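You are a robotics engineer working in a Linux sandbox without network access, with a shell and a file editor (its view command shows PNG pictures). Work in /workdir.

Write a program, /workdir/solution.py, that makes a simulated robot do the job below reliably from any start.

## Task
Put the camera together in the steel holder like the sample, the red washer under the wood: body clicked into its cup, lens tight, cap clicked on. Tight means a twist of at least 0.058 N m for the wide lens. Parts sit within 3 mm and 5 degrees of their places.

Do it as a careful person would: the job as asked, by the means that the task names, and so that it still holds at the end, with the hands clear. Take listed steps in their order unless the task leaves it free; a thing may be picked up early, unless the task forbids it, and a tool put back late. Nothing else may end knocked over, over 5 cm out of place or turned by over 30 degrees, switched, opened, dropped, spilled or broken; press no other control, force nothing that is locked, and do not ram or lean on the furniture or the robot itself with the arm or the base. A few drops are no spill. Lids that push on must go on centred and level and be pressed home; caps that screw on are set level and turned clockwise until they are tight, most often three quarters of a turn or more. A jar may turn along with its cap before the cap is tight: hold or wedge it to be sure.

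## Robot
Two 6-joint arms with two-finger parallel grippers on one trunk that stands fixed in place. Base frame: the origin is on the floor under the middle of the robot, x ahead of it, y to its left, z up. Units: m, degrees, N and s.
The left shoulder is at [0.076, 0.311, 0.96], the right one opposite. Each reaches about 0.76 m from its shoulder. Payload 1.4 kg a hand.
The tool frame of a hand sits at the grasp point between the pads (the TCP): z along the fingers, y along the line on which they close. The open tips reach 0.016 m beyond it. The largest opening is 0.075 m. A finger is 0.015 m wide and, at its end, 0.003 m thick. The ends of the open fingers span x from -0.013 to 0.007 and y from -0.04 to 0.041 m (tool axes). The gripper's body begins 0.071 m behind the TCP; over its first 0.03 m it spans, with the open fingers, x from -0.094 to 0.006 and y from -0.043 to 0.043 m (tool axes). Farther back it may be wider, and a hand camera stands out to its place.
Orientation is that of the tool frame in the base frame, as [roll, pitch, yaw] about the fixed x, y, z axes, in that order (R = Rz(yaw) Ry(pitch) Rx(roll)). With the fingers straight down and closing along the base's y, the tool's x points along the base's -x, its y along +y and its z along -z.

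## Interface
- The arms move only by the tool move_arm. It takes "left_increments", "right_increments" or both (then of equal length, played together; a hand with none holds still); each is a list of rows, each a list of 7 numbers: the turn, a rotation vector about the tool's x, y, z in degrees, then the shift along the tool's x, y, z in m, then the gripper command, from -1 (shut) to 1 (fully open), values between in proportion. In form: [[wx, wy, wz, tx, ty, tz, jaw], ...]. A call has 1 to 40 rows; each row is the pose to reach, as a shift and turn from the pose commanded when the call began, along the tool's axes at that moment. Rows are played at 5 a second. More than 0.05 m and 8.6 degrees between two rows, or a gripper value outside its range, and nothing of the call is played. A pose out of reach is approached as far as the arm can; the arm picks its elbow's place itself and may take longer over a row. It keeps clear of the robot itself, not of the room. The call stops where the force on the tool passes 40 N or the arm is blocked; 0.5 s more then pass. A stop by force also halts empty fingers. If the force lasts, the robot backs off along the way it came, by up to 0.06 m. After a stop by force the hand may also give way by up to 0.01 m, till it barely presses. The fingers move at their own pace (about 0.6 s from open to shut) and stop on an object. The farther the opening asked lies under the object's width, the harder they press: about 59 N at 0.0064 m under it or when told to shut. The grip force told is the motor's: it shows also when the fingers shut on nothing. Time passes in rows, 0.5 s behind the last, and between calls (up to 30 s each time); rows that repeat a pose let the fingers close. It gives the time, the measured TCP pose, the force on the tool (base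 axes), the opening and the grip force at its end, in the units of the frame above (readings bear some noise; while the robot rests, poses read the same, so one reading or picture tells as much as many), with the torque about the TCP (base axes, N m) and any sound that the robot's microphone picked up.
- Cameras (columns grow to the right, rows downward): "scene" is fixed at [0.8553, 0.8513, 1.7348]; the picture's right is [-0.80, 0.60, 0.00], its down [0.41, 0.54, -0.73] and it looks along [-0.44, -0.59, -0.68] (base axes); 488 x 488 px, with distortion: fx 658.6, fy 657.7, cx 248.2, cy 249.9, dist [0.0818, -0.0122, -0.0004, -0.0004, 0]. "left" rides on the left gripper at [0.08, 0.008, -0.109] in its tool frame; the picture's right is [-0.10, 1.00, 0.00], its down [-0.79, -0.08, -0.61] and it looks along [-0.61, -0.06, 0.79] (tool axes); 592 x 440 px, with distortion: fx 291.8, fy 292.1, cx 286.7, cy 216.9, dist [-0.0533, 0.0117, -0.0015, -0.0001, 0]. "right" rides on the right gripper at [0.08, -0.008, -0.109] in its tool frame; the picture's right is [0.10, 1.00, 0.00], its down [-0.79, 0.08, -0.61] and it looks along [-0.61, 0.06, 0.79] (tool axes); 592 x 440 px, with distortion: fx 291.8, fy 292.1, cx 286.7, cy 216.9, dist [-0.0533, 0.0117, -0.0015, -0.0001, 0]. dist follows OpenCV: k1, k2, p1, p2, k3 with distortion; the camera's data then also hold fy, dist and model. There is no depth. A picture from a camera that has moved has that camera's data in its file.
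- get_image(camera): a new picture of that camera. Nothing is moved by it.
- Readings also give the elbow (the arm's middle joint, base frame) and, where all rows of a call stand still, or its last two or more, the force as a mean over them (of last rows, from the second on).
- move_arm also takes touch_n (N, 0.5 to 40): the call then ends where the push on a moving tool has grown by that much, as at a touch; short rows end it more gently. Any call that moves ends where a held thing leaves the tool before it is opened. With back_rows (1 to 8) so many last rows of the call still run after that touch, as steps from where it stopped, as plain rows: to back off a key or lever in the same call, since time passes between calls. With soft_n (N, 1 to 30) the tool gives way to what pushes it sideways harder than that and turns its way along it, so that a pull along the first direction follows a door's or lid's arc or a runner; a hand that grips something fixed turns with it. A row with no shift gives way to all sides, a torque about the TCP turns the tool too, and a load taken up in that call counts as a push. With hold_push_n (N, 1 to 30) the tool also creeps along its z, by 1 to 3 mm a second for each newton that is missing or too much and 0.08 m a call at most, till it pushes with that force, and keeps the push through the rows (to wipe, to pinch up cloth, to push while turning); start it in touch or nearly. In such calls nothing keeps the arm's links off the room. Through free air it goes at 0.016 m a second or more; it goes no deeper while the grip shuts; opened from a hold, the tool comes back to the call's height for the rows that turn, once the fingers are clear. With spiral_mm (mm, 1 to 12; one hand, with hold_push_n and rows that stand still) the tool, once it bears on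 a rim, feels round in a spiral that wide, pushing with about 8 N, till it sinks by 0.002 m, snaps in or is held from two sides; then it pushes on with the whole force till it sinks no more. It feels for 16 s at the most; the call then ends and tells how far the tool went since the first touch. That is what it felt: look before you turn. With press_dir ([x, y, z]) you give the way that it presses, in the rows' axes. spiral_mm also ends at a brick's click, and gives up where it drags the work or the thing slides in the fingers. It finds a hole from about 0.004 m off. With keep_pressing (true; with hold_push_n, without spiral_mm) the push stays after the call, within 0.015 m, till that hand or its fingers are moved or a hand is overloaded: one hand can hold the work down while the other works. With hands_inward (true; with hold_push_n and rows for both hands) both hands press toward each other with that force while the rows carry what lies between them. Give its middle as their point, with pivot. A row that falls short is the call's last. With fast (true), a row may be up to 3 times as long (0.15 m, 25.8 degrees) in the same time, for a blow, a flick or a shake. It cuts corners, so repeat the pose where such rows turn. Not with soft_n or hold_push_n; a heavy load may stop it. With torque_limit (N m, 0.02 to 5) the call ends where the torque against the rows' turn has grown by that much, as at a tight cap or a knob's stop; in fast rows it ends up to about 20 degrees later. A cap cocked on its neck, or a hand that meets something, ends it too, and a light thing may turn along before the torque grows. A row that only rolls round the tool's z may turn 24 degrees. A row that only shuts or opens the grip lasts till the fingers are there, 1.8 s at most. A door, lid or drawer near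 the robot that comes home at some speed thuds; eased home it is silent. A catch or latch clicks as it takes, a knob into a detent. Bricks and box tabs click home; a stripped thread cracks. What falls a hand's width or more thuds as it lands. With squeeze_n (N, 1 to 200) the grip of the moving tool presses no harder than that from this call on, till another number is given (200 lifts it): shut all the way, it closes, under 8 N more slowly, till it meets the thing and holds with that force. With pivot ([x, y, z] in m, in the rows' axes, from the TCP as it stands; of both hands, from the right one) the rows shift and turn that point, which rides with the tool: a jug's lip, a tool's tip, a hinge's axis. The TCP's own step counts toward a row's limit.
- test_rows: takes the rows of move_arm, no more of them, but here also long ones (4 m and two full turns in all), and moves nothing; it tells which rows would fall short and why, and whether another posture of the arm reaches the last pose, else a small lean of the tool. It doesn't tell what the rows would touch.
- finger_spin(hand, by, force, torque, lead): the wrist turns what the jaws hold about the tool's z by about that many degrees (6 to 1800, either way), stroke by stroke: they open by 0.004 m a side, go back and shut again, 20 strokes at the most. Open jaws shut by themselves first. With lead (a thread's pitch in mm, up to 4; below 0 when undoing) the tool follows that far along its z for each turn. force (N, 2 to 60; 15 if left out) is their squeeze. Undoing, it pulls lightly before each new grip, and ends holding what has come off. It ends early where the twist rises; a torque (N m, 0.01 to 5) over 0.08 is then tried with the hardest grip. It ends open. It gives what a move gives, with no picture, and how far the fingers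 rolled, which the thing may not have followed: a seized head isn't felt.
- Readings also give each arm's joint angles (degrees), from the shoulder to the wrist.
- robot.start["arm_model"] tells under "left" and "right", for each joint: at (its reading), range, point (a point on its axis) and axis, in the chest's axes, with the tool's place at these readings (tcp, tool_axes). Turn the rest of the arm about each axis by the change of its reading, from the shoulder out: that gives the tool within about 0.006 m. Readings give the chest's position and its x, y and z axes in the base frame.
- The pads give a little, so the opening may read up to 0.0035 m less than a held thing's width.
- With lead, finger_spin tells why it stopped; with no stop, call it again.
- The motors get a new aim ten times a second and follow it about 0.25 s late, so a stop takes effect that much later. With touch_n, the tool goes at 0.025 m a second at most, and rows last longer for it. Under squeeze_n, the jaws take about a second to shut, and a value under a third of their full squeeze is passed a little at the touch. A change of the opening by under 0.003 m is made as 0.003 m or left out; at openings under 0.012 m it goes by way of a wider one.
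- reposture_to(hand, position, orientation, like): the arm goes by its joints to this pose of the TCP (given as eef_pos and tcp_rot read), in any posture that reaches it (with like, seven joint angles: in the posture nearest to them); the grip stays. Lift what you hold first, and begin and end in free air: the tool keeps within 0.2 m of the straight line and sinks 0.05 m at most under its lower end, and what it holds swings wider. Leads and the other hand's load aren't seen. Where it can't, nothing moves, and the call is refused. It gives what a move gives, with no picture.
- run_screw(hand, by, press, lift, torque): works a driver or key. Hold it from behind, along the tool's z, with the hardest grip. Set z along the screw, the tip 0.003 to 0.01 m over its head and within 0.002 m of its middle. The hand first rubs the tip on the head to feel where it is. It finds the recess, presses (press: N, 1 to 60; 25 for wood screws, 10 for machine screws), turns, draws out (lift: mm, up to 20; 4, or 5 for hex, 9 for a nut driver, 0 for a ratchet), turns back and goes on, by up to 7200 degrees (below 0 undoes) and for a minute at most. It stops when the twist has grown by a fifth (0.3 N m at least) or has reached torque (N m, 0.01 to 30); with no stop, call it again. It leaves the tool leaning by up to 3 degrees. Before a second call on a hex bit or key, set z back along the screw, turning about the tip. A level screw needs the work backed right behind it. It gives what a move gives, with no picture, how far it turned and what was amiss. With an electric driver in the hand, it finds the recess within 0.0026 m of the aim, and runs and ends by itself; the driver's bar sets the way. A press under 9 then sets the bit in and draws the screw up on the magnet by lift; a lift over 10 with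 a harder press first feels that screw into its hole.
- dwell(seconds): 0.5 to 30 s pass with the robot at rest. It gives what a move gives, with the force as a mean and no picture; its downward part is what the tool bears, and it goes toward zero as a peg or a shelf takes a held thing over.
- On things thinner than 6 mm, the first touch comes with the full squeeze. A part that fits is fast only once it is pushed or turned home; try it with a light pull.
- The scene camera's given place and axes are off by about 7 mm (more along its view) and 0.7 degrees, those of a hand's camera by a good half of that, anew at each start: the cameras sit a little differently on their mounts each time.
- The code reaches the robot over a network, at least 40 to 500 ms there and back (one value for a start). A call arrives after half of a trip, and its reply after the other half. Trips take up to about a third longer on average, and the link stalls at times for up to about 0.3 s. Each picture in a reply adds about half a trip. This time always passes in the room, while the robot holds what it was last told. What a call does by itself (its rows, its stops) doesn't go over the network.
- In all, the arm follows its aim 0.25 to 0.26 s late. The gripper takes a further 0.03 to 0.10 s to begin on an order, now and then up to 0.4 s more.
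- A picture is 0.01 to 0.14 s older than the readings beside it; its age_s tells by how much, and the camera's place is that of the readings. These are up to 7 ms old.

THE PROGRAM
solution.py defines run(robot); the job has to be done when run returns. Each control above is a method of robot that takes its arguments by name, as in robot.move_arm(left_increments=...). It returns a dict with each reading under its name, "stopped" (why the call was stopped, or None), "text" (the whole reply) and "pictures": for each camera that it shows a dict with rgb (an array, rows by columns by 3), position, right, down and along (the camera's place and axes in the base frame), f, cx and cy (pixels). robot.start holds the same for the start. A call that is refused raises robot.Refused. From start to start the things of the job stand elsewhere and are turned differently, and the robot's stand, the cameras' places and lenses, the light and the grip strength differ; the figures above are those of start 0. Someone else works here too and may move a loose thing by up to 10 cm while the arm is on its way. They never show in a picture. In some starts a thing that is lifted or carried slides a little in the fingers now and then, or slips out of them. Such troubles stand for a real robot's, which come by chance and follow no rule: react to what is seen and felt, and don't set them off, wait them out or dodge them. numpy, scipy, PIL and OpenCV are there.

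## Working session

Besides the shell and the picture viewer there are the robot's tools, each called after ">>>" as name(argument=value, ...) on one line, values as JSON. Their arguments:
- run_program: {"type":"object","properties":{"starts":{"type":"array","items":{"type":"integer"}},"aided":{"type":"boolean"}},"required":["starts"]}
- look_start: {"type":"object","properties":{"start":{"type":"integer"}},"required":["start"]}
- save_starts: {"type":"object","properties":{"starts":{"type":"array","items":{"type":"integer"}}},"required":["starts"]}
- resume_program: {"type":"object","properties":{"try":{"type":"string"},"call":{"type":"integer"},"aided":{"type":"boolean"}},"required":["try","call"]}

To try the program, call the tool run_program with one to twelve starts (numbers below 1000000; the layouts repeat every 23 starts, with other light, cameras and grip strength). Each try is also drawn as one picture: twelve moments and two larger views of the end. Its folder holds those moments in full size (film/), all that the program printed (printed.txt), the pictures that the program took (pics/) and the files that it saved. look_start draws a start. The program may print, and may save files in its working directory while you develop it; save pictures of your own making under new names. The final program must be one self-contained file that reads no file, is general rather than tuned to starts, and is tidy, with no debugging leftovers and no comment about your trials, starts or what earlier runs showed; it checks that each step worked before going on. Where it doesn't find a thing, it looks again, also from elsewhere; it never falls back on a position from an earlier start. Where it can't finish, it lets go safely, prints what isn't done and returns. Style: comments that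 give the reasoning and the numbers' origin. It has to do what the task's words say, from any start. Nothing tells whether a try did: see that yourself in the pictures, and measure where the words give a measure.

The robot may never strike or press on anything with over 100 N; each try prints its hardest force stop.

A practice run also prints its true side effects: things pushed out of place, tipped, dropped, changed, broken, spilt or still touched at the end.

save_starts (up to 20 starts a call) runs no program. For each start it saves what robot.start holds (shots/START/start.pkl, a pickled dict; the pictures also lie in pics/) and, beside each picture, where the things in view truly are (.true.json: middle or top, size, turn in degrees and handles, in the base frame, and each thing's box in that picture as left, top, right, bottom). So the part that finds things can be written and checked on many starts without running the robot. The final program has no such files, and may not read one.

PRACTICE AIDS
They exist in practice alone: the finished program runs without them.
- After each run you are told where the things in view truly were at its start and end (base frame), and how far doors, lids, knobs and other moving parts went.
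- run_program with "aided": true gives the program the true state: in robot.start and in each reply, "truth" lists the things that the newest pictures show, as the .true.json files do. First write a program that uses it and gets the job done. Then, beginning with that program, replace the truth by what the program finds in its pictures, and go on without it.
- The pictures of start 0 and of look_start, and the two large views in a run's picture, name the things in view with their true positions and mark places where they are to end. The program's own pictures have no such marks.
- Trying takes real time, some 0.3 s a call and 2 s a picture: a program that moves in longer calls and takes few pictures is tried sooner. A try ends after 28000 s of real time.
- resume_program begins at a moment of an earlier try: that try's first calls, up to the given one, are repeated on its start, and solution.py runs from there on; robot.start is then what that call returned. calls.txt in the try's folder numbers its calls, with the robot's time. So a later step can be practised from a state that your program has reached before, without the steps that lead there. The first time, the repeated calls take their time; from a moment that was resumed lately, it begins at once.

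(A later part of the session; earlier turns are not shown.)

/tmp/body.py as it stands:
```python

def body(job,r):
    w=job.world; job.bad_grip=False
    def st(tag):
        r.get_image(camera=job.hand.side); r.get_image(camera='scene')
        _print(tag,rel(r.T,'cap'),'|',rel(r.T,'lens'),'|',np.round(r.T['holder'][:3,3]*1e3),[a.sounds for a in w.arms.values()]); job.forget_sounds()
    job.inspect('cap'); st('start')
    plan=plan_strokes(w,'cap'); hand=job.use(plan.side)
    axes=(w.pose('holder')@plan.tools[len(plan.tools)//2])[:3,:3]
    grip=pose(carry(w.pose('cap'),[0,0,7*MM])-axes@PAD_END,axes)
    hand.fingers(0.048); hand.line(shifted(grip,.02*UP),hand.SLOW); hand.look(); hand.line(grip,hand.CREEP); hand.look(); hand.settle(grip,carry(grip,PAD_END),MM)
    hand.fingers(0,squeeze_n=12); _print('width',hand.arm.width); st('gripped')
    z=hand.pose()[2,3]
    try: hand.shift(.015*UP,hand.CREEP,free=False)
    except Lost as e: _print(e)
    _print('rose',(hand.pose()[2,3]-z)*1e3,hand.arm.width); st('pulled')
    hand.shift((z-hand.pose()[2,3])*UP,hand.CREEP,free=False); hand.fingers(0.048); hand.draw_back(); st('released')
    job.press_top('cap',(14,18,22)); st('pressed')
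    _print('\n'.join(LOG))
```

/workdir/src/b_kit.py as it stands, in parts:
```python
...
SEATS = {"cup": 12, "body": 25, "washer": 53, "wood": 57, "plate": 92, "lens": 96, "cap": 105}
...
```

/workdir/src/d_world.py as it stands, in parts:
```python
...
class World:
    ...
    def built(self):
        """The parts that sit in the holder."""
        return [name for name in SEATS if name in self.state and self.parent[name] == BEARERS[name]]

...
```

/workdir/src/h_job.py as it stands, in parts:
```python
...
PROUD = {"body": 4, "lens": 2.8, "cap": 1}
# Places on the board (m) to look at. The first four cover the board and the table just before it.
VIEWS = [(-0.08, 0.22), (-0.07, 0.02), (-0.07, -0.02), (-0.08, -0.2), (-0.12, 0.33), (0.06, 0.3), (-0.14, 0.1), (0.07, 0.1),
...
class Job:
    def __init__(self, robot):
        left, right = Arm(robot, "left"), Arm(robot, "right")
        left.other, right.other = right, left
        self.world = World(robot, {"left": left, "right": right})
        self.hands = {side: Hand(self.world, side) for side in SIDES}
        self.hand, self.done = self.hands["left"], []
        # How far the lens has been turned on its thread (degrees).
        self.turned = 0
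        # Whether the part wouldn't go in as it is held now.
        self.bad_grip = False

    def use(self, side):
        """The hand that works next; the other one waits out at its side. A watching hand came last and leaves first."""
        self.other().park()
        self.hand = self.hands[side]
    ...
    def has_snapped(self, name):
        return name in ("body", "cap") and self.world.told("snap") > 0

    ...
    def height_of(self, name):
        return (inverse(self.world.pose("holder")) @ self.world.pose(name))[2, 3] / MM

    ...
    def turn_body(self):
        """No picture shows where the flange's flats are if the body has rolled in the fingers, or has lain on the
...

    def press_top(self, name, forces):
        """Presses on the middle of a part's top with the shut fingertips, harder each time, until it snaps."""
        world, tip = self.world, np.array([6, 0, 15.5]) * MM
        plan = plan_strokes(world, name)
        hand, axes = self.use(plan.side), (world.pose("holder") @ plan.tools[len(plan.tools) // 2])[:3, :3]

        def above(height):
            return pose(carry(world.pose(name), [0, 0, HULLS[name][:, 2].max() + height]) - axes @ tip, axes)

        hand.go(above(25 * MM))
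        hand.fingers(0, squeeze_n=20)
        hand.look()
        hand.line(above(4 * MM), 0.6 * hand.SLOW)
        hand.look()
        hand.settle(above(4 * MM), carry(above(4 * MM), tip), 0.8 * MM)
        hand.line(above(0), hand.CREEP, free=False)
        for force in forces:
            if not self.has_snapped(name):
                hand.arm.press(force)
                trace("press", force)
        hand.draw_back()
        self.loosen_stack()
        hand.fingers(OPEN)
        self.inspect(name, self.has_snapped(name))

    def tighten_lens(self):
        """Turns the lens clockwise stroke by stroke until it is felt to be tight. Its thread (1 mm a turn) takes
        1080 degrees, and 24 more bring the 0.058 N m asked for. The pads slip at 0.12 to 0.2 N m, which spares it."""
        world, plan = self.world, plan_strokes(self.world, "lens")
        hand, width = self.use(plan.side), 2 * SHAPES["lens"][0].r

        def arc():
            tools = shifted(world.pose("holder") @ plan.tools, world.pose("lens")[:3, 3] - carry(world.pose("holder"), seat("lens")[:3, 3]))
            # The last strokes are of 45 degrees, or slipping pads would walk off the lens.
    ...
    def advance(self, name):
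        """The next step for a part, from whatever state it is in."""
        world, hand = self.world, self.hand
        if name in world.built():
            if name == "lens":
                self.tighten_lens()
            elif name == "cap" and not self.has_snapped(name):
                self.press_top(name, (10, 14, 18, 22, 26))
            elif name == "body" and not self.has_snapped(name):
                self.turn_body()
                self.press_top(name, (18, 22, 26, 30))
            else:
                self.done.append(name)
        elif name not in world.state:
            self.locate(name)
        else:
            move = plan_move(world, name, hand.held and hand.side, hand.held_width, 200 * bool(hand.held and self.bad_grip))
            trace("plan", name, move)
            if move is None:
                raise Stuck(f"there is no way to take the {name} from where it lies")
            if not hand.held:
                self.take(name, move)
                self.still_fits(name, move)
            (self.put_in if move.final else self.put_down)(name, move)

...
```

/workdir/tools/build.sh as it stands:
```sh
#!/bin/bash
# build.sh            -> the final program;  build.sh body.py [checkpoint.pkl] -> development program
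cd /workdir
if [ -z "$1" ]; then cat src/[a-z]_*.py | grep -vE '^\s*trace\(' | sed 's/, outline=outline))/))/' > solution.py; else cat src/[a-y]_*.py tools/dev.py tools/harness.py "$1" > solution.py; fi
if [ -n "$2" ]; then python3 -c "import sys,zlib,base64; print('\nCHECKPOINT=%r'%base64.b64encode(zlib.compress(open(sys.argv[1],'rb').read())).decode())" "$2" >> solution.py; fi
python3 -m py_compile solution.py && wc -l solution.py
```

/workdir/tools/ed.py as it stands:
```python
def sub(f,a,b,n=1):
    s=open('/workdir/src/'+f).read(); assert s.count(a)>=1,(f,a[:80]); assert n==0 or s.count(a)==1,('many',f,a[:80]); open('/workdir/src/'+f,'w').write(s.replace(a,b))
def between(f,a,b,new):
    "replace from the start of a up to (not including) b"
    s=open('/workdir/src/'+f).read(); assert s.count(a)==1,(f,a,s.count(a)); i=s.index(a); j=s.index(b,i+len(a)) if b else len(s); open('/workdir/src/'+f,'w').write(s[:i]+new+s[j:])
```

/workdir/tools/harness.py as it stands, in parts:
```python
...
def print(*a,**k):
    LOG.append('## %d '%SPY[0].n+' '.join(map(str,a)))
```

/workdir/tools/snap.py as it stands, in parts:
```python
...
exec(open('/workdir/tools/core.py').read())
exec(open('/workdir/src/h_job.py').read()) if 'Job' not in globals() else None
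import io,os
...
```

```bash
cd /workdir && python3 - <<'EOF'
exec(open('/workdir/tools/ed.py').read())
sub('h_job.py','''# Places on the board (m) to look at.''','''# Forces (N) to press the two catches with, one after the other until the click comes. They take up to 15 N.
PRESSES = {"body": (18, 22, 26, 30), "cap": (10, 14, 18, 22, 26)}
# Places on the board (m) to look at.''')
sub('h_job.py','''        self.bad_grip = False

    def use(self''','''        self.bad_grip = False
        # How many rounds of pressing each part has had from above.
        self.rounds = dict.fromkeys(PRESSES, 0)

    def use(self''')
sub('h_job.py','''    def press_top(self, name, forces):''','''    def press_top(self, name):''')
sub('h_job.py','''        for force in forces:
''','''        for force in PRESSES[name]:
''')
sub('h_job.py','''    def tighten_lens(self):''','''    def click_home(self, name):
        """A click can go unheard. So after three silent rounds, each with about twice the force that the catch
        takes, a part counts as home if the picture has it down on its seat; the uprights would hold the body 3 mm up."""
        if name == "body":
            self.turn_body()
        self.press_top(name)
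        self.rounds[name] += 1
        is_down = name in self.world.built() and self.height_of(name) < SEATS[name] + 2
        if is_down and self.rounds[name] >= 3 and not self.has_snapped(name):
            print(f"{name}: pressed hard and seen on its seat, but no click was heard")
            self.done.append(name)

    def tighten_lens(self):''')
sub('h_job.py','''            elif name == "cap" and not self.has_snapped(name):
                self.press_top(name, (10, 14, 18, 22, 26))
            elif name == "body" and not self.has_snapped(name):
                self.turn_body()
                self.press_top(name, (18, 22, 26, 30))
''','''            elif name in PRESSES and not self.has_snapped(name):
                self.click_home(name)
''')
EOF
diff keep/src_051/h_job.py src/h_job.py; cat tools/full.py tools/harness.py; cat tools/dev.py | head -60; cat tools/sm.sh
```

```text
9a10,11
> # Forces (N) to press the two catches with, one after the other until the click comes. They take up to 15 N.
> PRESSES = {"body": (18, 22, 26, 30), "cap": (10, 14, 18, 22, 26)}
28a31,32
>         # How many rounds of pressing each part has had from above.
>         self.rounds = dict.fromkeys(PRESSES, 0)
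380c384
<     def press_top(self, name, forces):
---
>     def press_top(self, name):
396c400
<         for force in forces:
---
>         for force in PRESSES[name]:
404a409,420
>     def click_home(self, name):
>         """A click can go unheard. So after three silent rounds, each with about twice the force that the catch
>         takes, a part counts as home if the picture has it down on its seat; the uprights would hold the body 3 mm up."""
>         if name == "body":
>             self.turn_body()
>         self.press_top(name)
>         self.rounds[name] += 1
>         is_down = name in self.world.built() and self.height_of(name) < SEATS[name] + 2
>         if is_down and self.rounds[name] >= 3 and not self.has_snapped(name):
>             print(f"{name}: pressed hard and seen on its seat, but no click was heard")
>             self.done.append(name)
> 
462,466c478,479
<             elif name == "cap" and not self.has_snapped(name):
<                 self.press_top(name, (10, 14, 18, 22, 26))
<             elif name == "body" and not self.has_snapped(name):
<                 self.turn_body()
<                 self.press_top(name, (18, 22, 26, 30))
---
>             elif name in PRESSES and not self.has_snapped(name):
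>                 self.click_home(name)

def body(job,r):
    try:
        if 'board' not in job.world.state: job.survey(); save(job,r,'survey')
        for n in SEATS:
            if n in job.done: continue
            job.install(n); save(job,r,n)
    except (Stuck,Lost) as e: print('STUCK',e)
    job.withdraw()
    if r.T:
        r.get_image(camera='scene')
        for n in SEATS: LOG.append('END '+rel(r.T,n))
    _print('done',len(job.done),'calls',r.n,'lost',sum(l.startswith('##') for l in LOG))

# ================= development harness
import pickle, traceback, io
SNAP=True
np.set_printoptions(precision=1,suppress=True,linewidth=200)
LIMIT=1100
class Limit(Exception): pass
class Spy:
    def __init__(s,robot):
        s.r=robot; s.start=robot.start; s.Refused=robot.Refused; s.log=[]; s.T=true_poses(robot.start.get('truth')); s.n=0; s.job=None; s.limit=LIMIT; s.snaps=[]
    def __getattr__(s,name):
        def call(**k):
            if s.n>=s.limit: raise Limit()
            out=getattr(s.r,name)(**k); s.n+=1
            s.T.update(true_poses(out.get('truth')))
            for p in out['pictures'].values():
                s.pic=p
                if s.job and SNAP:
                    b=io.BytesIO(); _P(b).dump((s.job,s.T,s.n,None)); s.snaps.append((s.n,k.get('camera'),{a:v for a,v in p.items() if a!='rgb'},b.getvalue()))
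            s.log.append((name,k,{a:b for a,b in out.items() if a!='pictures'},{h:a.command for h,a in s.job.world.arms.items()} if s.job else None))
            for l in out['text'].split('\n'):
                if 'reach' in l or 'stopped' in l or 'short' in l or 'heard' in l:
                    LOG.append('   !%d %s'%(s.n,l[:160]))

            return out
        return call
def rel(T,a,b='holder'):
    r=inverse(T[b])@T[a]
    return '%s %s t%.0f y%.0f'%(a,' '.join('%.1f'%v for v in r[:3,3]*1e3),angle_between(r[:3,2],UP),heading(r[:3,0]))
def est(job,a,b='holder'):
    return rel({a:job.world.pose(a),b:job.world.pose(b)},a,b)
LOG=[]; CAND=[]
def trace(kind,*a):
    r=SPY[0]; job=r.job; w=job.world
    if kind=='candidate': CAND[:]=a; return
    if kind=='travel':
        if CAND[3]>1.5 or CAND[0]>1 or CAND[1]>1: LOG.append('%d travel out%d back%d lift%d lack%.1f ends %.1f %.1f min %.1f'%(r.n,*CAND))
        return
    def f(x):
        if isinstance(x,SimpleNamespace):
            d=x.__dict__
            if 'final' in d: return '%s %s c%.1f w%.0f take(h%.0f l%.0f) put(h%.0f l%.0f)'%(x.side,'final' if x.final else 'relay',x.cost,x.width*1e3,heading(x.take[:3,2]),angle_between(x.take[:3,2],-UP),heading(x.put[:3,2]),angle_between(x.put[:3,2],-UP))
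            return '['+' '.join('%s%.2f'%(k[0],d[k]) for k in ('worth','score','in_sight') if k in d)+']'
        if isinstance(x,float): return '%.1f'%x if abs(x)>2 else '%.2f'%x
        if isinstance(x,np.ndarray) and x.shape==(6,): return str(np.r_[x[:3]*1e3,x[3:]/DEG])
        return str(x)[:60]
    t='%d %s %s'%(r.n,kind,' '.join(map(f,a)))
    n=a[0] if a and isinstance(a[0],str) else 'lens' if kind in('stroke','lens') else None
    if n in r.T and 'holder' in r.T and kind!='plan':
        t+=' T:'+rel(r.T,n)[len(n):]+(' E:'+est(job,n)[len(n):] if n in w.state else '')
    LOG.append(t)
SPY=[]
class _P(pickle.Pickler):
    def persistent_id(s,o):
        if isinstance(o,Spy): return 'spy'
        if isinstance(o,type) and globals().get(o.__name__) is o and o.__module__==Spy.__module__: return o.__name__
class _U(pickle.Unpickler):
    def persistent_load(s,k): return s.spy if k=='spy' else globals()[k]
def save(job,r,tag):
    with open('ck_%s_%d.pkl'%(tag,r.n),'wb') as f: _P(f).dump((job,r.T,r.n,r.__dict__.get('extra')))
def restore(spy):
    import io,base64,zlib
    u=_U(io.BytesIO(zlib.decompress(base64.b64decode(CHECKPOINT)))); u.spy=spy
    job,spy.T,spy.n,spy.extra=u.load(); return job
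def run(robot):
    spy=Spy(robot); SPY.append(spy); job=restore(spy) if 'CHECKPOINT' in globals() else Job(spy); spy.job=job
    try: body(job,spy)
    except Exception as e: LOG.append(traceback.format_exc(limit=-4)); _print('CRASH',repr(e)[:100])
    finally: pickle.dump(spy.log,open('log.pkl','wb')); pickle.dump(spy.snaps,open('snaps.pkl','wb')); open('trace.txt','w').write('\n'.join(LOG)+'\n')
import sys
_print=print
def print(*a,**k):
    LOG.append('## %d '%SPY[0].n+' '.join(map(str,a)))
TRUE_NAMES={'grooved cup':('cup',-18,0),'camera body':('body',-39.4,0),'red washer':('washer',-2,0),'door piece':('wood',-17.5,90),'brass plate':('plate',-2,0),
 'wide lens':('lens',-8.3,0),'lens cap':('cap',-6,0),'camera holder':('holder',-37,90),'camera sample':('sample',-30,90),'white kit board':('board',-8,90)}
def true_poses(truth):
    out={}
    for t in truth or []:
        if 'size' in t and t['name'] in TRUE_NAMES:
            n,dz,yaw=TRUE_NAMES[t['name']]
            out[n]=pose(t['centre'],about_z(t['yaw'])@turn([t['tilt']*DEG,0,0]))@pose([0,0,dz*MM],about_z(yaw))
    return out
def draw(pic,outline=None,trust=None,out=None,sc=2):
    im=cv2.resize(np.ascontiguousarray((255*(pic.rgb[...,::-1]/255.)**.75).astype(np.uint8)),None,fx=sc,fy=sc,interpolation=cv2.INTER_CUBIC)
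    if outline is not None:
        for i,p in enumerate(outline.pixels):
            u,v=((p+.5)*sc-.5).round().astype(int); cv2.circle(im,(u,v),1,(0,255,0) if trust is None or trust[i]>.4 else (0,0,255),-1)
    if out: cv2.imwrite(out,im)
    return im
#!/bin/bash
# summary of a batch: sm.sh 030
for d in /workdir/runs/$1_start*; do echo "== $(basename $d)"; grep -E '^##|^END|Traceback|Error' $d/trace.txt | grep -v '^## [0-9]*    !' | cut -c1-${2:-90} | awk '/^END/{printf "%s | ",substr($0,5); e=1; next} {print} END{if(e)print ""}'
awk '$2=="gate"{k=$3 $4; if(!(k in c))o[++n]=k; c[k]++} $2=="plan"{p=p" "$3"@"$1} END{for(i=1;i<=n;i++) if(c[o[i]]>1) printf "%s:%d ",o[i],c[o[i]]; print "|"p}' $d/trace.txt; done
```

```bash
cd /workdir && (cat tools/full.py; echo; echo "Job.has_snapped = lambda self, name: False") > tools/deaf.py && sed -i 's/^LIMIT=1100/LIMIT=1600/' tools/harness.py && tools/build.sh tools/deaf.py
```

```text
2327 solution.py
```

>>> run_program(starts=[196,197,198,199,200,202], aided=true)

```text
start 196: the program ran to its end; ended at 1909 s after 612 calls; force stops 0; side effects: none; picture: runs/059_start196/film.png
truly, at the start (base frame, m): grooved cup middle [0.517, -0.003, 0.776], turned -31.0 degrees; red washer middle [0.49, 0.165, 0.767], turned -90.0 degrees; door piece middle [0.454, -0.219, 0.775], turned 77.0 degrees; brass plate middle [0.585, 0.17, 0.767], turned -90.0 degrees; camera body middle [0.431, -0.048, 0.772], turned 146.0 degrees; wide lens middle [0.422, 0.144, 0.766], turned -111.0 degrees; lens cap middle [0.415, 0.064, 0.762], turned 177.0 degrees; camera sample middle [0.593, -0.23, 0.788], turned -90.0 degrees; white kit board middle [0.545, -0.04, 0.766], turned -90.0 degrees; camera holder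 middle [0.605, -0.04, 0.795], turned -90.0 degrees
truly, at the end (base frame, m): grooved cup middle [0.605, -0.04, 0.788], turned -22.0 degrees; door piece middle [0.604, -0.04, 0.833], turned -90.0 degrees; brass plate middle [0.605, -0.04, 0.852], turned -65.0 degrees; wide lens middle [0.605, -0.04, 0.862], turned 150.0 degrees; lens cap middle [0.605, -0.04, 0.868], turned 108.0 degrees; camera sample middle [0.593, -0.23, 0.788], turned -90.0 degrees
truly, parts that move: left mouse button turns from 0 (shut) to 2 (open) degrees: -0 at the start, -0 to -0 on the way, -0 at the end; scroll wheel turns from 0 (shut) to 360 (open) degrees: -0 at the start, -0 to -0 on the way, -0 at the end; right mouse button turns from 0 (shut) to 2 (open) degrees: -0 at the start, -0 to -0 on the way, -0 at the end; down arrow key slides from 0 (shut) to 2 (open) mm: -0 at the start, -0 to -0 on the way, -0 at the end; left arrow key slides from 0 (shut) to 2 (open) mm: -0 at the start, -0 to -0 on the way, -0 at the end; right control key slides from 0 (shut) to 2 (open) mm: -0 at the start, -0 to -0 on the way, -0 at the end; camera antenna turns from 0 (shut) to 90 (open) degrees: 1.3 at the start, 1.3 to 1.3 on the way, 1.3 at the end; focus ring turns from 0 (shut) to 120 (open) degrees: 60 at the start, 60 to 60 on the way, 60 at the end
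done 7 calls 612 lost 2

start 197: the program ran to its end; ended at 1714 s after 584 calls; force stops 0; side effects: none; picture: runs/059_start197/film.png
truly, at the start (base frame, m): grooved cup middle [0.437, -0.079, 0.776], turned 178.0 degrees; red washer middle [0.39, 0.215, 0.767], turned -90.0 degrees; door piece middle [0.347, -0.164, 0.775], turned 74.0 degrees; brass plate middle [0.485, 0.22, 0.767], turned -90.0 degrees; camera body middle [0.351, 0.031, 0.772], turned 97.0 degrees; wide lens middle [0.485, 0.302, 0.766], turned 81.0 degrees; lens cap middle [0.431, -0.017, 0.764], turned -95.0 degrees; camera sample middle [0.493, -0.18, 0.788], turned -90.0 degrees; white kit board middle [0.445, 0.01, 0.766], turned -90.0 degrees; camera holder middle [0.505, 0.01, 0.795], turned -90.0 degrees; left mouse button middle [0.587, 0.419, 0.763], turned to -0.0 degrees (shut 0.0, open 2.0); right mouse button middle [0.607, 0.432, 0.763], turned to -0.0 degrees (shut 0.0, open 2.0); computer mouse middle [0.612, 0.4, 0.762], turned 120.0 degrees; left alt key middle [0.629, 0.554, 0.759], slid to -0.0 (shut 0.0, open 0.002); space key middle [0.655, 0.5, 0.759], slid to -0.0 (shut 0.0, open 0.002); letter x key middle [0.648, 0.56, 0.759], slid to -0.0 (shut 0.0, open 0.002)
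truly, at the end (base frame, m): door piece middle [0.505, 0.01, 0.833], turned 88.0 degrees; brass plate middle [0.505, 0.011, 0.852], turned -85.0 degrees; wide lens middle [0.505, 0.01, 0.862], turned -85.0 degrees; lens cap middle [0.506, 0.011, 0.87], turned 173.0 degrees; camera sample middle [0.493, -0.18, 0.788], turned -90.0 degrees; memory card middle [0.614, -0.561, 0.752], turned -75.0 degrees; parts tray middle [0.615, -0.56, 0.755], turned -90.0 degrees
truly, parts that move: left mouse button turns from 0 (shut) to 2 (open) degrees: -0 at the start, -0 to -0 on the way, -0 at the end; right mouse button turns from 0 (shut) to 2 (open) degrees: -0 at the start, -0 to -0 on the way, -0 at the end; left alt key slides from 0 (shut) to 2 (open) mm: -0 at the start, -0 to -0 on the way, -0 at the end; space key slides from 0 (shut) to 2 (open) mm: -0 at the start, -0 to -0 on the way, -0 at the end; letter x key slides from 0 (shut) to 2 (open) mm: -0 at the start, -0 to -0 on the way, -0 at the end; down arrow key slides from 0 (shut) to 2 (open) mm: -0 at the start, -0 to -0 on the way, -0 at the end; scroll wheel turns from 0 (shut) to 360 (open) degrees: -0 at the start, -0 to -0 on the way, -0 at the end; camera antenna turns from 0 (shut) to 90 (open) degrees: 1.3 at the start, 1.3 to 1.3 on the way, 1.3 at the end
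done 7 calls 584 lost 2

start 198: the program ran to its end; ended at 2044 s after 692 calls; force stops 0; side effects: none; picture: runs/059_start198/film.png
truly, at the start (base frame, m): grooved cup middle [0.421, 0.101, 0.776], turned 9.0 degrees; red washer middle [0.49, 0.265, 0.767], turned -90.0 degrees; door piece middle [0.447, -0.165, 0.775], turned -138.0 degrees; brass plate middle [0.585, 0.27, 0.767], turned -90.0 degrees; camera body middle [0.589, 0.348, 0.772], turned 155.0 degrees; wide lens middle [0.527, 0.179, 0.766], turned 150.0 degrees; lens cap middle [0.412, 0.199, 0.761], turned -69.0 degrees; white kit board middle [0.545, 0.06, 0.766], turned -90.0 degrees; camera sample middle [0.593, -0.13, 0.788], turned -90.0 degrees; camera holder middle [0.605, 0.06, 0.795], turned -90.0 degrees
truly, at the end (base frame, m): grooved cup middle [0.606, 0.06, 0.788], turned -32.0 degrees; door piece middle [0.605, 0.06, 0.833], turned 91.0 degrees; brass plate middle [0.606, 0.06, 0.852], turned -101.0 degrees; wide lens middle [0.606, 0.06, 0.862], turned 45.0 degrees; lens cap middle [0.606, 0.06, 0.868], turned -151.0 degrees
truly, parts that move: left mouse button turns from 0 (shut) to 2 (open) degrees: -0 at the start, -0 to -0 on the way, -0 at the end; right mouse button turns from 0 (shut) to 2 (open) degrees: -0 at the start, -0 to -0 on the way, -0 at the end; camera antenna turns from 0 (shut) to 90 (open) degrees: 1.3 at the start, 1.3 to 1.3 on the way, 1.3 at the end; left arrow key slides from 0 (shut) to 2 (open) mm: -0 at the start, -0 to -0 on the way, -0 at the end; right control key slides from 0 (shut) to 2 (open) mm: -0 at the start, -0 to -0 on the way, -0 at the end; scroll wheel turns from 0 (shut) to 360 (open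) degrees: -0 at the start, -0 to -0 on the way, -0 at the end; focus ring turns from 0 (shut) to 120 (open) degrees: 60 at the start, 60 to 60 on the way, 60 at the end; power bank button slides from 0 (shut) to 2 (open) mm: -0 at the start, -0 to -0 on the way, -0 at the end
done 7 calls 692 lost 5

start 199: the program ran to its end; ended at 1694 s after 601 calls; force stops 0; side effects: none; picture: runs/059_start199/film.png
truly, at the start (base frame, m): grooved cup middle [0.516, 0.183, 0.776], turned 155.0 degrees; red washer middle [0.39, 0.265, 0.767], turned -90.0 degrees; door piece middle [0.338, -0.16, 0.775], turned -133.0 degrees; brass plate middle [0.485, 0.27, 0.767], turned -90.0 degrees; camera body middle [0.444, 0.19, 0.772], turned 178.0 degrees; wide lens middle [0.342, 0.169, 0.766], turned -4.0 degrees; lens cap middle [0.346, 0.016, 0.764], turned -164.0 degrees; camera sample middle [0.493, -0.13, 0.788], turned -90.0 degrees; white kit board middle [0.445, 0.06, 0.766], turned -90.0 degrees; camera holder middle [0.505, 0.06, 0.795], turned -90.0 degrees; left mouse button middle [0.587, 0.469, 0.763], turned to -0.0 degrees (shut 0.0, open 2.0); computer mouse middle [0.612, 0.45, 0.762], turned 120.0 degrees; right mouse button middle [0.607, 0.482, 0.763], turned to -0.0 degrees (shut 0.0, open 2.0); camera antenna middle [0.738, 0.2, 0.817], turned to 1.3 degrees (shut 0.0, open 90.0)
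truly, at the end (base frame, m): door piece middle [0.505, 0.061, 0.833], turned -92.0 degrees; brass plate middle [0.505, 0.061, 0.852], turned 164.0 degrees; wide lens middle [0.505, 0.06, 0.862], turned -138.0 degrees; lens cap middle [0.505, 0.06, 0.868], turned 159.0 degrees; memory card middle [0.614, -0.511, 0.752], turned -75.0 degrees; parts tray middle [0.615, -0.51, 0.755], turned -90.0 degrees; camera sample middle [0.493, -0.13, 0.788], turned -90.0 degrees
truly, parts that move: left mouse button turns from 0 (shut) to 2 (open) degrees: -0 at the start, -0 to -0 on the way, -0 at the end; right mouse button turns from 0 (shut) to 2 (open) degrees: -0 at the start, -0 to -0 on the way, -0 at the end; camera antenna turns from 0 (shut) to 90 (open) degrees: 1.3 at the start, 1.3 to 1.3 on the way, 1.3 at the end; scroll wheel turns from 0 (shut) to 360 (open) degrees: -0 at the start, -0 to -0 on the way, -0 at the end; power bank button slides from 0 (shut) to 2 (open) mm: -0 at the start, -0 to -0 on the way, -0 at the end; focus ring turns from 0 (shut) to 120 (open) degrees: 60 at the start, 60 to 60 on the way, 60 at the end; down arrow key slides from 0 (shut) to 2 (open) mm: -0 at the start, -0 to -0 on the way, -0 at the end; right arrow key slides from 0 (shut) to 2 (open) mm: -0 at the start, -0 to -0 on the way, -0 at the end
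done 7 calls 601 lost 2

start 200: the program ran to its end; ended at 1761 s after 604 calls; force stops 0; side effects: none; picture: runs/059_start200/film.png
truly, at the start (base frame, m): grooved cup middle [0.477, 0.022, 0.776], turned 27.0 degrees; red washer middle [0.44, 0.115, 0.767], turned -90.0 degrees; door piece middle [0.401, -0.284, 0.775], turned 104.0 degrees; brass plate middle [0.535, 0.12, 0.767], turned -90.0 degrees; camera body middle [0.48, -0.065, 0.772], turned -45.0 degrees; wide lens middle [0.4, -0.153, 0.766], turned 37.0 degrees; lens cap middle [0.384, 0.068, 0.764], turned -8.0 degrees; white kit board middle [0.495, -0.09, 0.766], turned -90.0 degrees; camera sample middle [0.543, -0.28, 0.788], turned -90.0 degrees; camera holder middle [0.555, -0.09, 0.795], turned -90.0 degrees; left mouse button middle [0.637, 0.319, 0.763], turned to -0.0 degrees (shut 0.0, open 2.0); left control key middle [0.654, 0.508, 0.759], slid to -0.0 (shut 0.0, open 0.002); right mouse button middle [0.657, 0.332, 0.763], turned to -0.0 degrees (shut 0.0, open 2.0); function key middle [0.662, 0.491, 0.759], slid to -0.0 (shut 0.0, open 0.002); menu key middle [0.67, 0.474, 0.759], slid to -0.0 (shut 0.0, open 0.002)
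truly, at the end (base frame, m): door piece middle [0.555, -0.091, 0.833], turned -91.0 degrees; brass plate middle [0.555, -0.09, 0.852], turned -136.0 degrees; wide lens middle [0.555, -0.091, 0.862], turned 91.0 degrees; lens cap middle [0.555, -0.09, 0.87], turned -90.0 degrees; camera sample middle [0.543, -0.28, 0.788], turned -90.0 degrees
truly, parts that move: left mouse button turns from 0 (shut) to 2 (open) degrees: -0 at the start, -0 to -0 on the way, -0 at the end; left control key slides from 0 (shut) to 2 (open) mm: -0 at the start, -0 to -0 on the way, -0 at the end; right mouse button turns from 0 (shut) to 2 (open) degrees: -0 at the start, -0 to -0 on the way, -0 at the end; function key slides from 0 (shut) to 2 (open) mm: -0 at the start, -0 to -0 on the way, -0 at the end; menu key slides from 0 (shut) to 2 (open) mm: -0 at the start, -0 to -0 on the way, -0 at the end; down arrow key slides from 0 (shut) to 2 (open) mm: -0 at the start, -0 to -0 on the way, -0 at the end; left arrow key slides from 0 (shut) to 2 (open) mm: -0 at the start, -0 to -0 on the way, -0 at the end; right control key slides from 0 (shut) to 2 (open) mm: -0 at the start, -0 to -0 on the way, -0 at the end
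done 7 calls 604 lost 2

start 202: the program ran to its end; ended at 1834 s after 599 calls; force stops 0; side effects: none; picture: runs/059_start202/film.png
truly, at the start (base frame, m): grooved cup middle [0.383, -0.019, 0.776], turned 91.0 degrees; red washer middle [0.44, 0.215, 0.767], turned -90.0 degrees; door piece middle [0.433, -0.14, 0.775], turned -90.0 degrees; brass plate middle [0.535, 0.22, 0.767], turned -90.0 degrees; camera body middle [0.53, 0.153, 0.772], turned 98.0 degrees; wide lens middle [0.467, 0.034, 0.766], turned -7.0 degrees; lens cap middle [0.516, 0.302, 0.764], turned 158.0 degrees; white kit board middle [0.495, 0.01, 0.766], turned -90.0 degrees; camera sample middle [0.543, -0.18, 0.788], turned -90.0 degrees; camera holder middle [0.555, 0.01, 0.795], turned -90.0 degrees; left mouse button middle [0.637, 0.419, 0.763], turned to -0.0 degrees (shut 0.0, open 2.0); computer mouse middle [0.662, 0.4, 0.762], turned 120.0 degrees; right mouse button middle [0.657, 0.432, 0.763], turned to -0.0 degrees (shut 0.0, open 2.0)
truly, at the end (base frame, m): grooved cup middle [0.556, 0.009, 0.788], turned -163.0 degrees; door piece middle [0.555, 0.008, 0.833], turned -89.0 degrees; brass plate middle [0.556, 0.008, 0.852], turned -55.0 degrees; wide lens middle [0.556, 0.009, 0.862], turned -6.0 degrees; lens cap middle [0.556, 0.009, 0.868], turned 108.0 degrees; camera sample middle [0.543, -0.18, 0.788], turned -90.0 degrees
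truly, parts that move: left mouse button turns from 0 (shut) to 2 (open) degrees: -0 at the start, -0 to -0 on the way, -0 at the end; right mouse button turns from 0 (shut) to 2 (open) degrees: -0 at the start, -0 to -0 on the way, -0 at the end; down arrow key slides from 0 (shut) to 2 (open) mm: -0 at the start, -0 to -0 on the way, -0 at the end; camera antenna turns from 0 (shut) to 90 (open) degrees: 1.3 at the start, 1.3 to 1.3 on the way, 1.3 at the end; left arrow key slides from 0 (shut) to 2 (open) mm: -0 at the start, -0 to -0 on the way, -0 at the end; right control key slides from 0 (shut) to 2 (open) mm: -0 at the start, -0 to -0 on the way, -0 at the end; scroll wheel turns from 0 (shut) to 360 (open) degrees: -0 at the start, -0 to -0 on the way, -0 at the end; focus ring turns from 0 (shut) to 120 (open) degrees: 60 at the start, 60 to 60 on the way, 60 at the end
done 7 calls 599 lost 2
```

```bash
cd /workdir && cp keep/sol_051.py solution.py; tools/sm.sh 059 110; grep -hE 'heard|inspect (body|cap)' runs/059_start198/trace.txt | cut -c1-170 | head -30
```

```text
== 059_start196
## 268 body: pressed hard and seen on its seat, but no click was heard
## 609 cap: pressed hard and seen on its seat, but no click was heard
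cup 0.0 0.0 12.0 t0 y-21 | body 0.0 0.0 25.6 t0 y89 | washer -1.0 -0.0 53.0 t0 y-98 | wood -1.0 -0.0 57.5 t0 y1 | plate 0.0 0.0 92.0 t0 y-64 | lens 0.0 0.0 95.7 t0 y151 | cap 0.0 0.0 104.0 t0 y109 | 
plate104:2 lens104:2 | cup@13 body@75 washer@268 wood@309 wood@328 plate@367 lens@416 cap@529
== 059_start197
## 273 body: pressed hard and seen on its seat, but no click was heard
## 581 cap: pressed hard and seen on its seat, but no click was heard
cup 0.0 0.0 12.0 t0 y-129 | body 0.0 0.0 25.6 t0 y86 | washer 0.0 0.0 53.0 t0 y-140 | wood 0.0 0.0 57.5 t0 y178 | plate 0.0 1.0 92.0 t0 y-85 | lens 0.0 0.0 95.7 t0 y-85 | cap 1.0 1.0 106.0 t0 y173 | 
lens104:2 | cup@17 body@83 washer@273 wood@316 plate@368 lens@393 cap@502
== 059_start198
## 100 body: stopped in row 15 (left hand): the held thing left the tool; the commanded pose is now the measur
## 303 body: pressed hard and seen on its seat, but no click was heard
## 355 wood: stopped in row 13 (right hand): the held thing left the tool; the commanded pose is now the measu
## 400 wood: the wood has slid in the fingers
## 689 cap: pressed hard and seen on its seat, but no click was heard
cup 0.0 0.0 12.0 t0 y-31 | body 0.0 0.0 25.6 t0 y90 | washer 0.0 0.0 53.0 t0 y-36 | wood -1.0 -0.0 57.5 t0 y-178 | plate 0.0 0.0 92.0 t0 y-100 | lens 0.0 0.0 95.7 t0 y46 | cap 0.0 0.0 104.0 t0 y-150 | 
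| cup@16 body@87 body@106 body@124 washer@303 wood@342 wood@361 wood@380 wood@404 plate@435 lens@485 cap@607
== 059_start199
## 269 body: pressed hard and seen on its seat, but no click was heard
## 599 cap: pressed hard and seen on its seat, but no click was heard
cup 0.0 0.0 12.0 t0 y133 | body 0.0 0.0 25.6 t0 y87 | washer 0.0 0.0 53.0 t0 y165 | wood -0.0 1.0 57.5 t0 y-1 | plate -0.0 1.0 92.0 t0 y165 | lens 0.0 0.0 95.7 t0 y-137 | cap 0.0 0.0 104.0 t0 y160 | 
cup24.3:2 plate104:2 | cup@15 body@92 washer@269 wood@304 plate@359 lens@396 cap@516
== 059_start200
## 282 body: pressed hard and seen on its seat, but no click was heard
## 602 cap: pressed hard and seen on its seat, but no click was heard
cup 0.0 -1.0 12.0 t0 y-19 | body 0.0 -1.0 25.6 t0 y86 | washer 1.0 0.0 53.0 t0 y-143 | wood 0.0 -1.0 57.5 t0 y-1 | plate 0.0 0.0 92.0 t0 y-136 | lens 0.0 -1.0 95.7 t0 y91 | cap 0.0 0.0 106.0 t0 y-90 | 
lens104:2 cap113:2 | cup@13 body@89 washer@282 wood@320 plate@366 lens@401 cap@518
== 059_start202
## 266 body: pressed hard and seen on its seat, but no click was heard
## 596 cap: pressed hard and seen on its seat, but no click was heard
cup 0.0 -1.0 12.0 t0 y-162 | body 0.0 -1.0 25.6 t0 y89 | washer 0.0 -1.0 53.0 t0 y-31 | wood -1.0 -2.0 57.5 t0 y2 | plate 0.0 -2.0 92.0 t0 y-54 | lens 0.0 -1.0 95.7 t0 y-5 | cap 0.0 -1.0 104.0 t0 y109 | 
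cup24.3:3 wood87.5:2 wood74:2 plate104:2 | cup@12 body@70 body@89 washer@266 wood@299 plate@369 lens@402 cap@526
   !164 heard: snap
170 inspect body [w1.57] [-0. -0. -0.  0.  0. -0.] T: 0.0 0.0 25.6 t0 y91 E: -0.0 0.0 25.0 t0 y90
214 inspect body [w1.58] [-0.   0.   2.1  0.   0.  -0.5] T: 0.0 0.0 25.6 t0 y90 E: -0.3 -0.2 24.6 t0 y89
259 inspect body [w1.52] [-0.  -0.  -0.3  0.   0.   0. ] T: 0.0 0.0 25.6 t0 y90 E: -0.2 -0.1 23.4 t0 y90
303 inspect body [w1.55] [-0.   0.   2.   0.   0.  -0.2] T: -1.0 -0.0 25.6 t0 y91 E: -0.3 -0.2 24.3 t0 y90
## 303 body: pressed hard and seen on its seat, but no click was heard
644 inspect cap [w1.71] [ 0.1  0.   0.7  0.   0.  -0. ] T: 0.0 -1.0 106.0 t0 y-154 E: -0.1 -0.4 106.2 t0 y-1
   !655 heard: snap
661 inspect cap [w1.70] [-0.2  0.  -0.6  0.   0.   0. ] T: -1.0 -1.0 104.0 t0 y-153 E: -0.6 -0.5 105.1 t0 y-1
675 inspect cap [w1.74] [-0.2  0.  -0.6  0.   0.  -0. ] T: -1.0 -0.0 104.0 t0 y-152 E: -0.8 -0.4 105.2 t0 y-1
689 inspect cap [w1.71] [-0.2  0.  -0.6  0.   0.   0. ] T: 0.0 0.0 104.0 t0 y-150 E: -0.9 -0.3 105.3 t0 y0
## 689 cap: pressed hard and seen on its seat, but no click was heard
```

```bash
cd /workdir && grep -c 'heard: snap' runs/059_start*/trace.txt; tools/build.sh && python3 -m pyflakes solution.py 2>/dev/null | head; grep -nE 'trace|print\(' solution.py | head -20; mkdir -p keep/src_060 && cp src/* keep/src_060/ && cp solution.py keep/sol_060.py
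```

```text
runs/059_start196/trace.txt:2
runs/059_start197/trace.txt:2
runs/059_start198/trace.txt:2
runs/059_start199/trace.txt:2
runs/059_start200/trace.txt:2
runs/059_start202/trace.txt:2
2220 solution.py
89:    def __init__(self, paint, z0, z1, r=0, hx=0, hy=0, bore=0, at=(0, 0), frame=np.eye(4), traced=True):
90:        self.paint, self.traced = paint, traced
255:            if name in names and solid.traced:
416:    "lens": [Solid("dark", 0, 12.2, r=14.8), Solid("steel", 12.2, 14, r=14.6, traced=False),
458:            solid.frame, solid.traced = lying @ seat(name) @ solid.frame, name == "wood"
469:                   Solid("steel", 0, 10.9, r=11, at=POSTS["washer"], traced=False),
470:                   Solid("steel", 0, 10.9, r=8.3, at=POSTS["plate"], traced=False)]
2075:            print(f"{name}: pressed hard and seen on its seat, but no click was heard")
2188:                print(f"{name}: {trouble}")
2219:        print(f"Giving up: {trouble}. Not done:", ", ".join(name for name in SEATS if name not in job.done))
```

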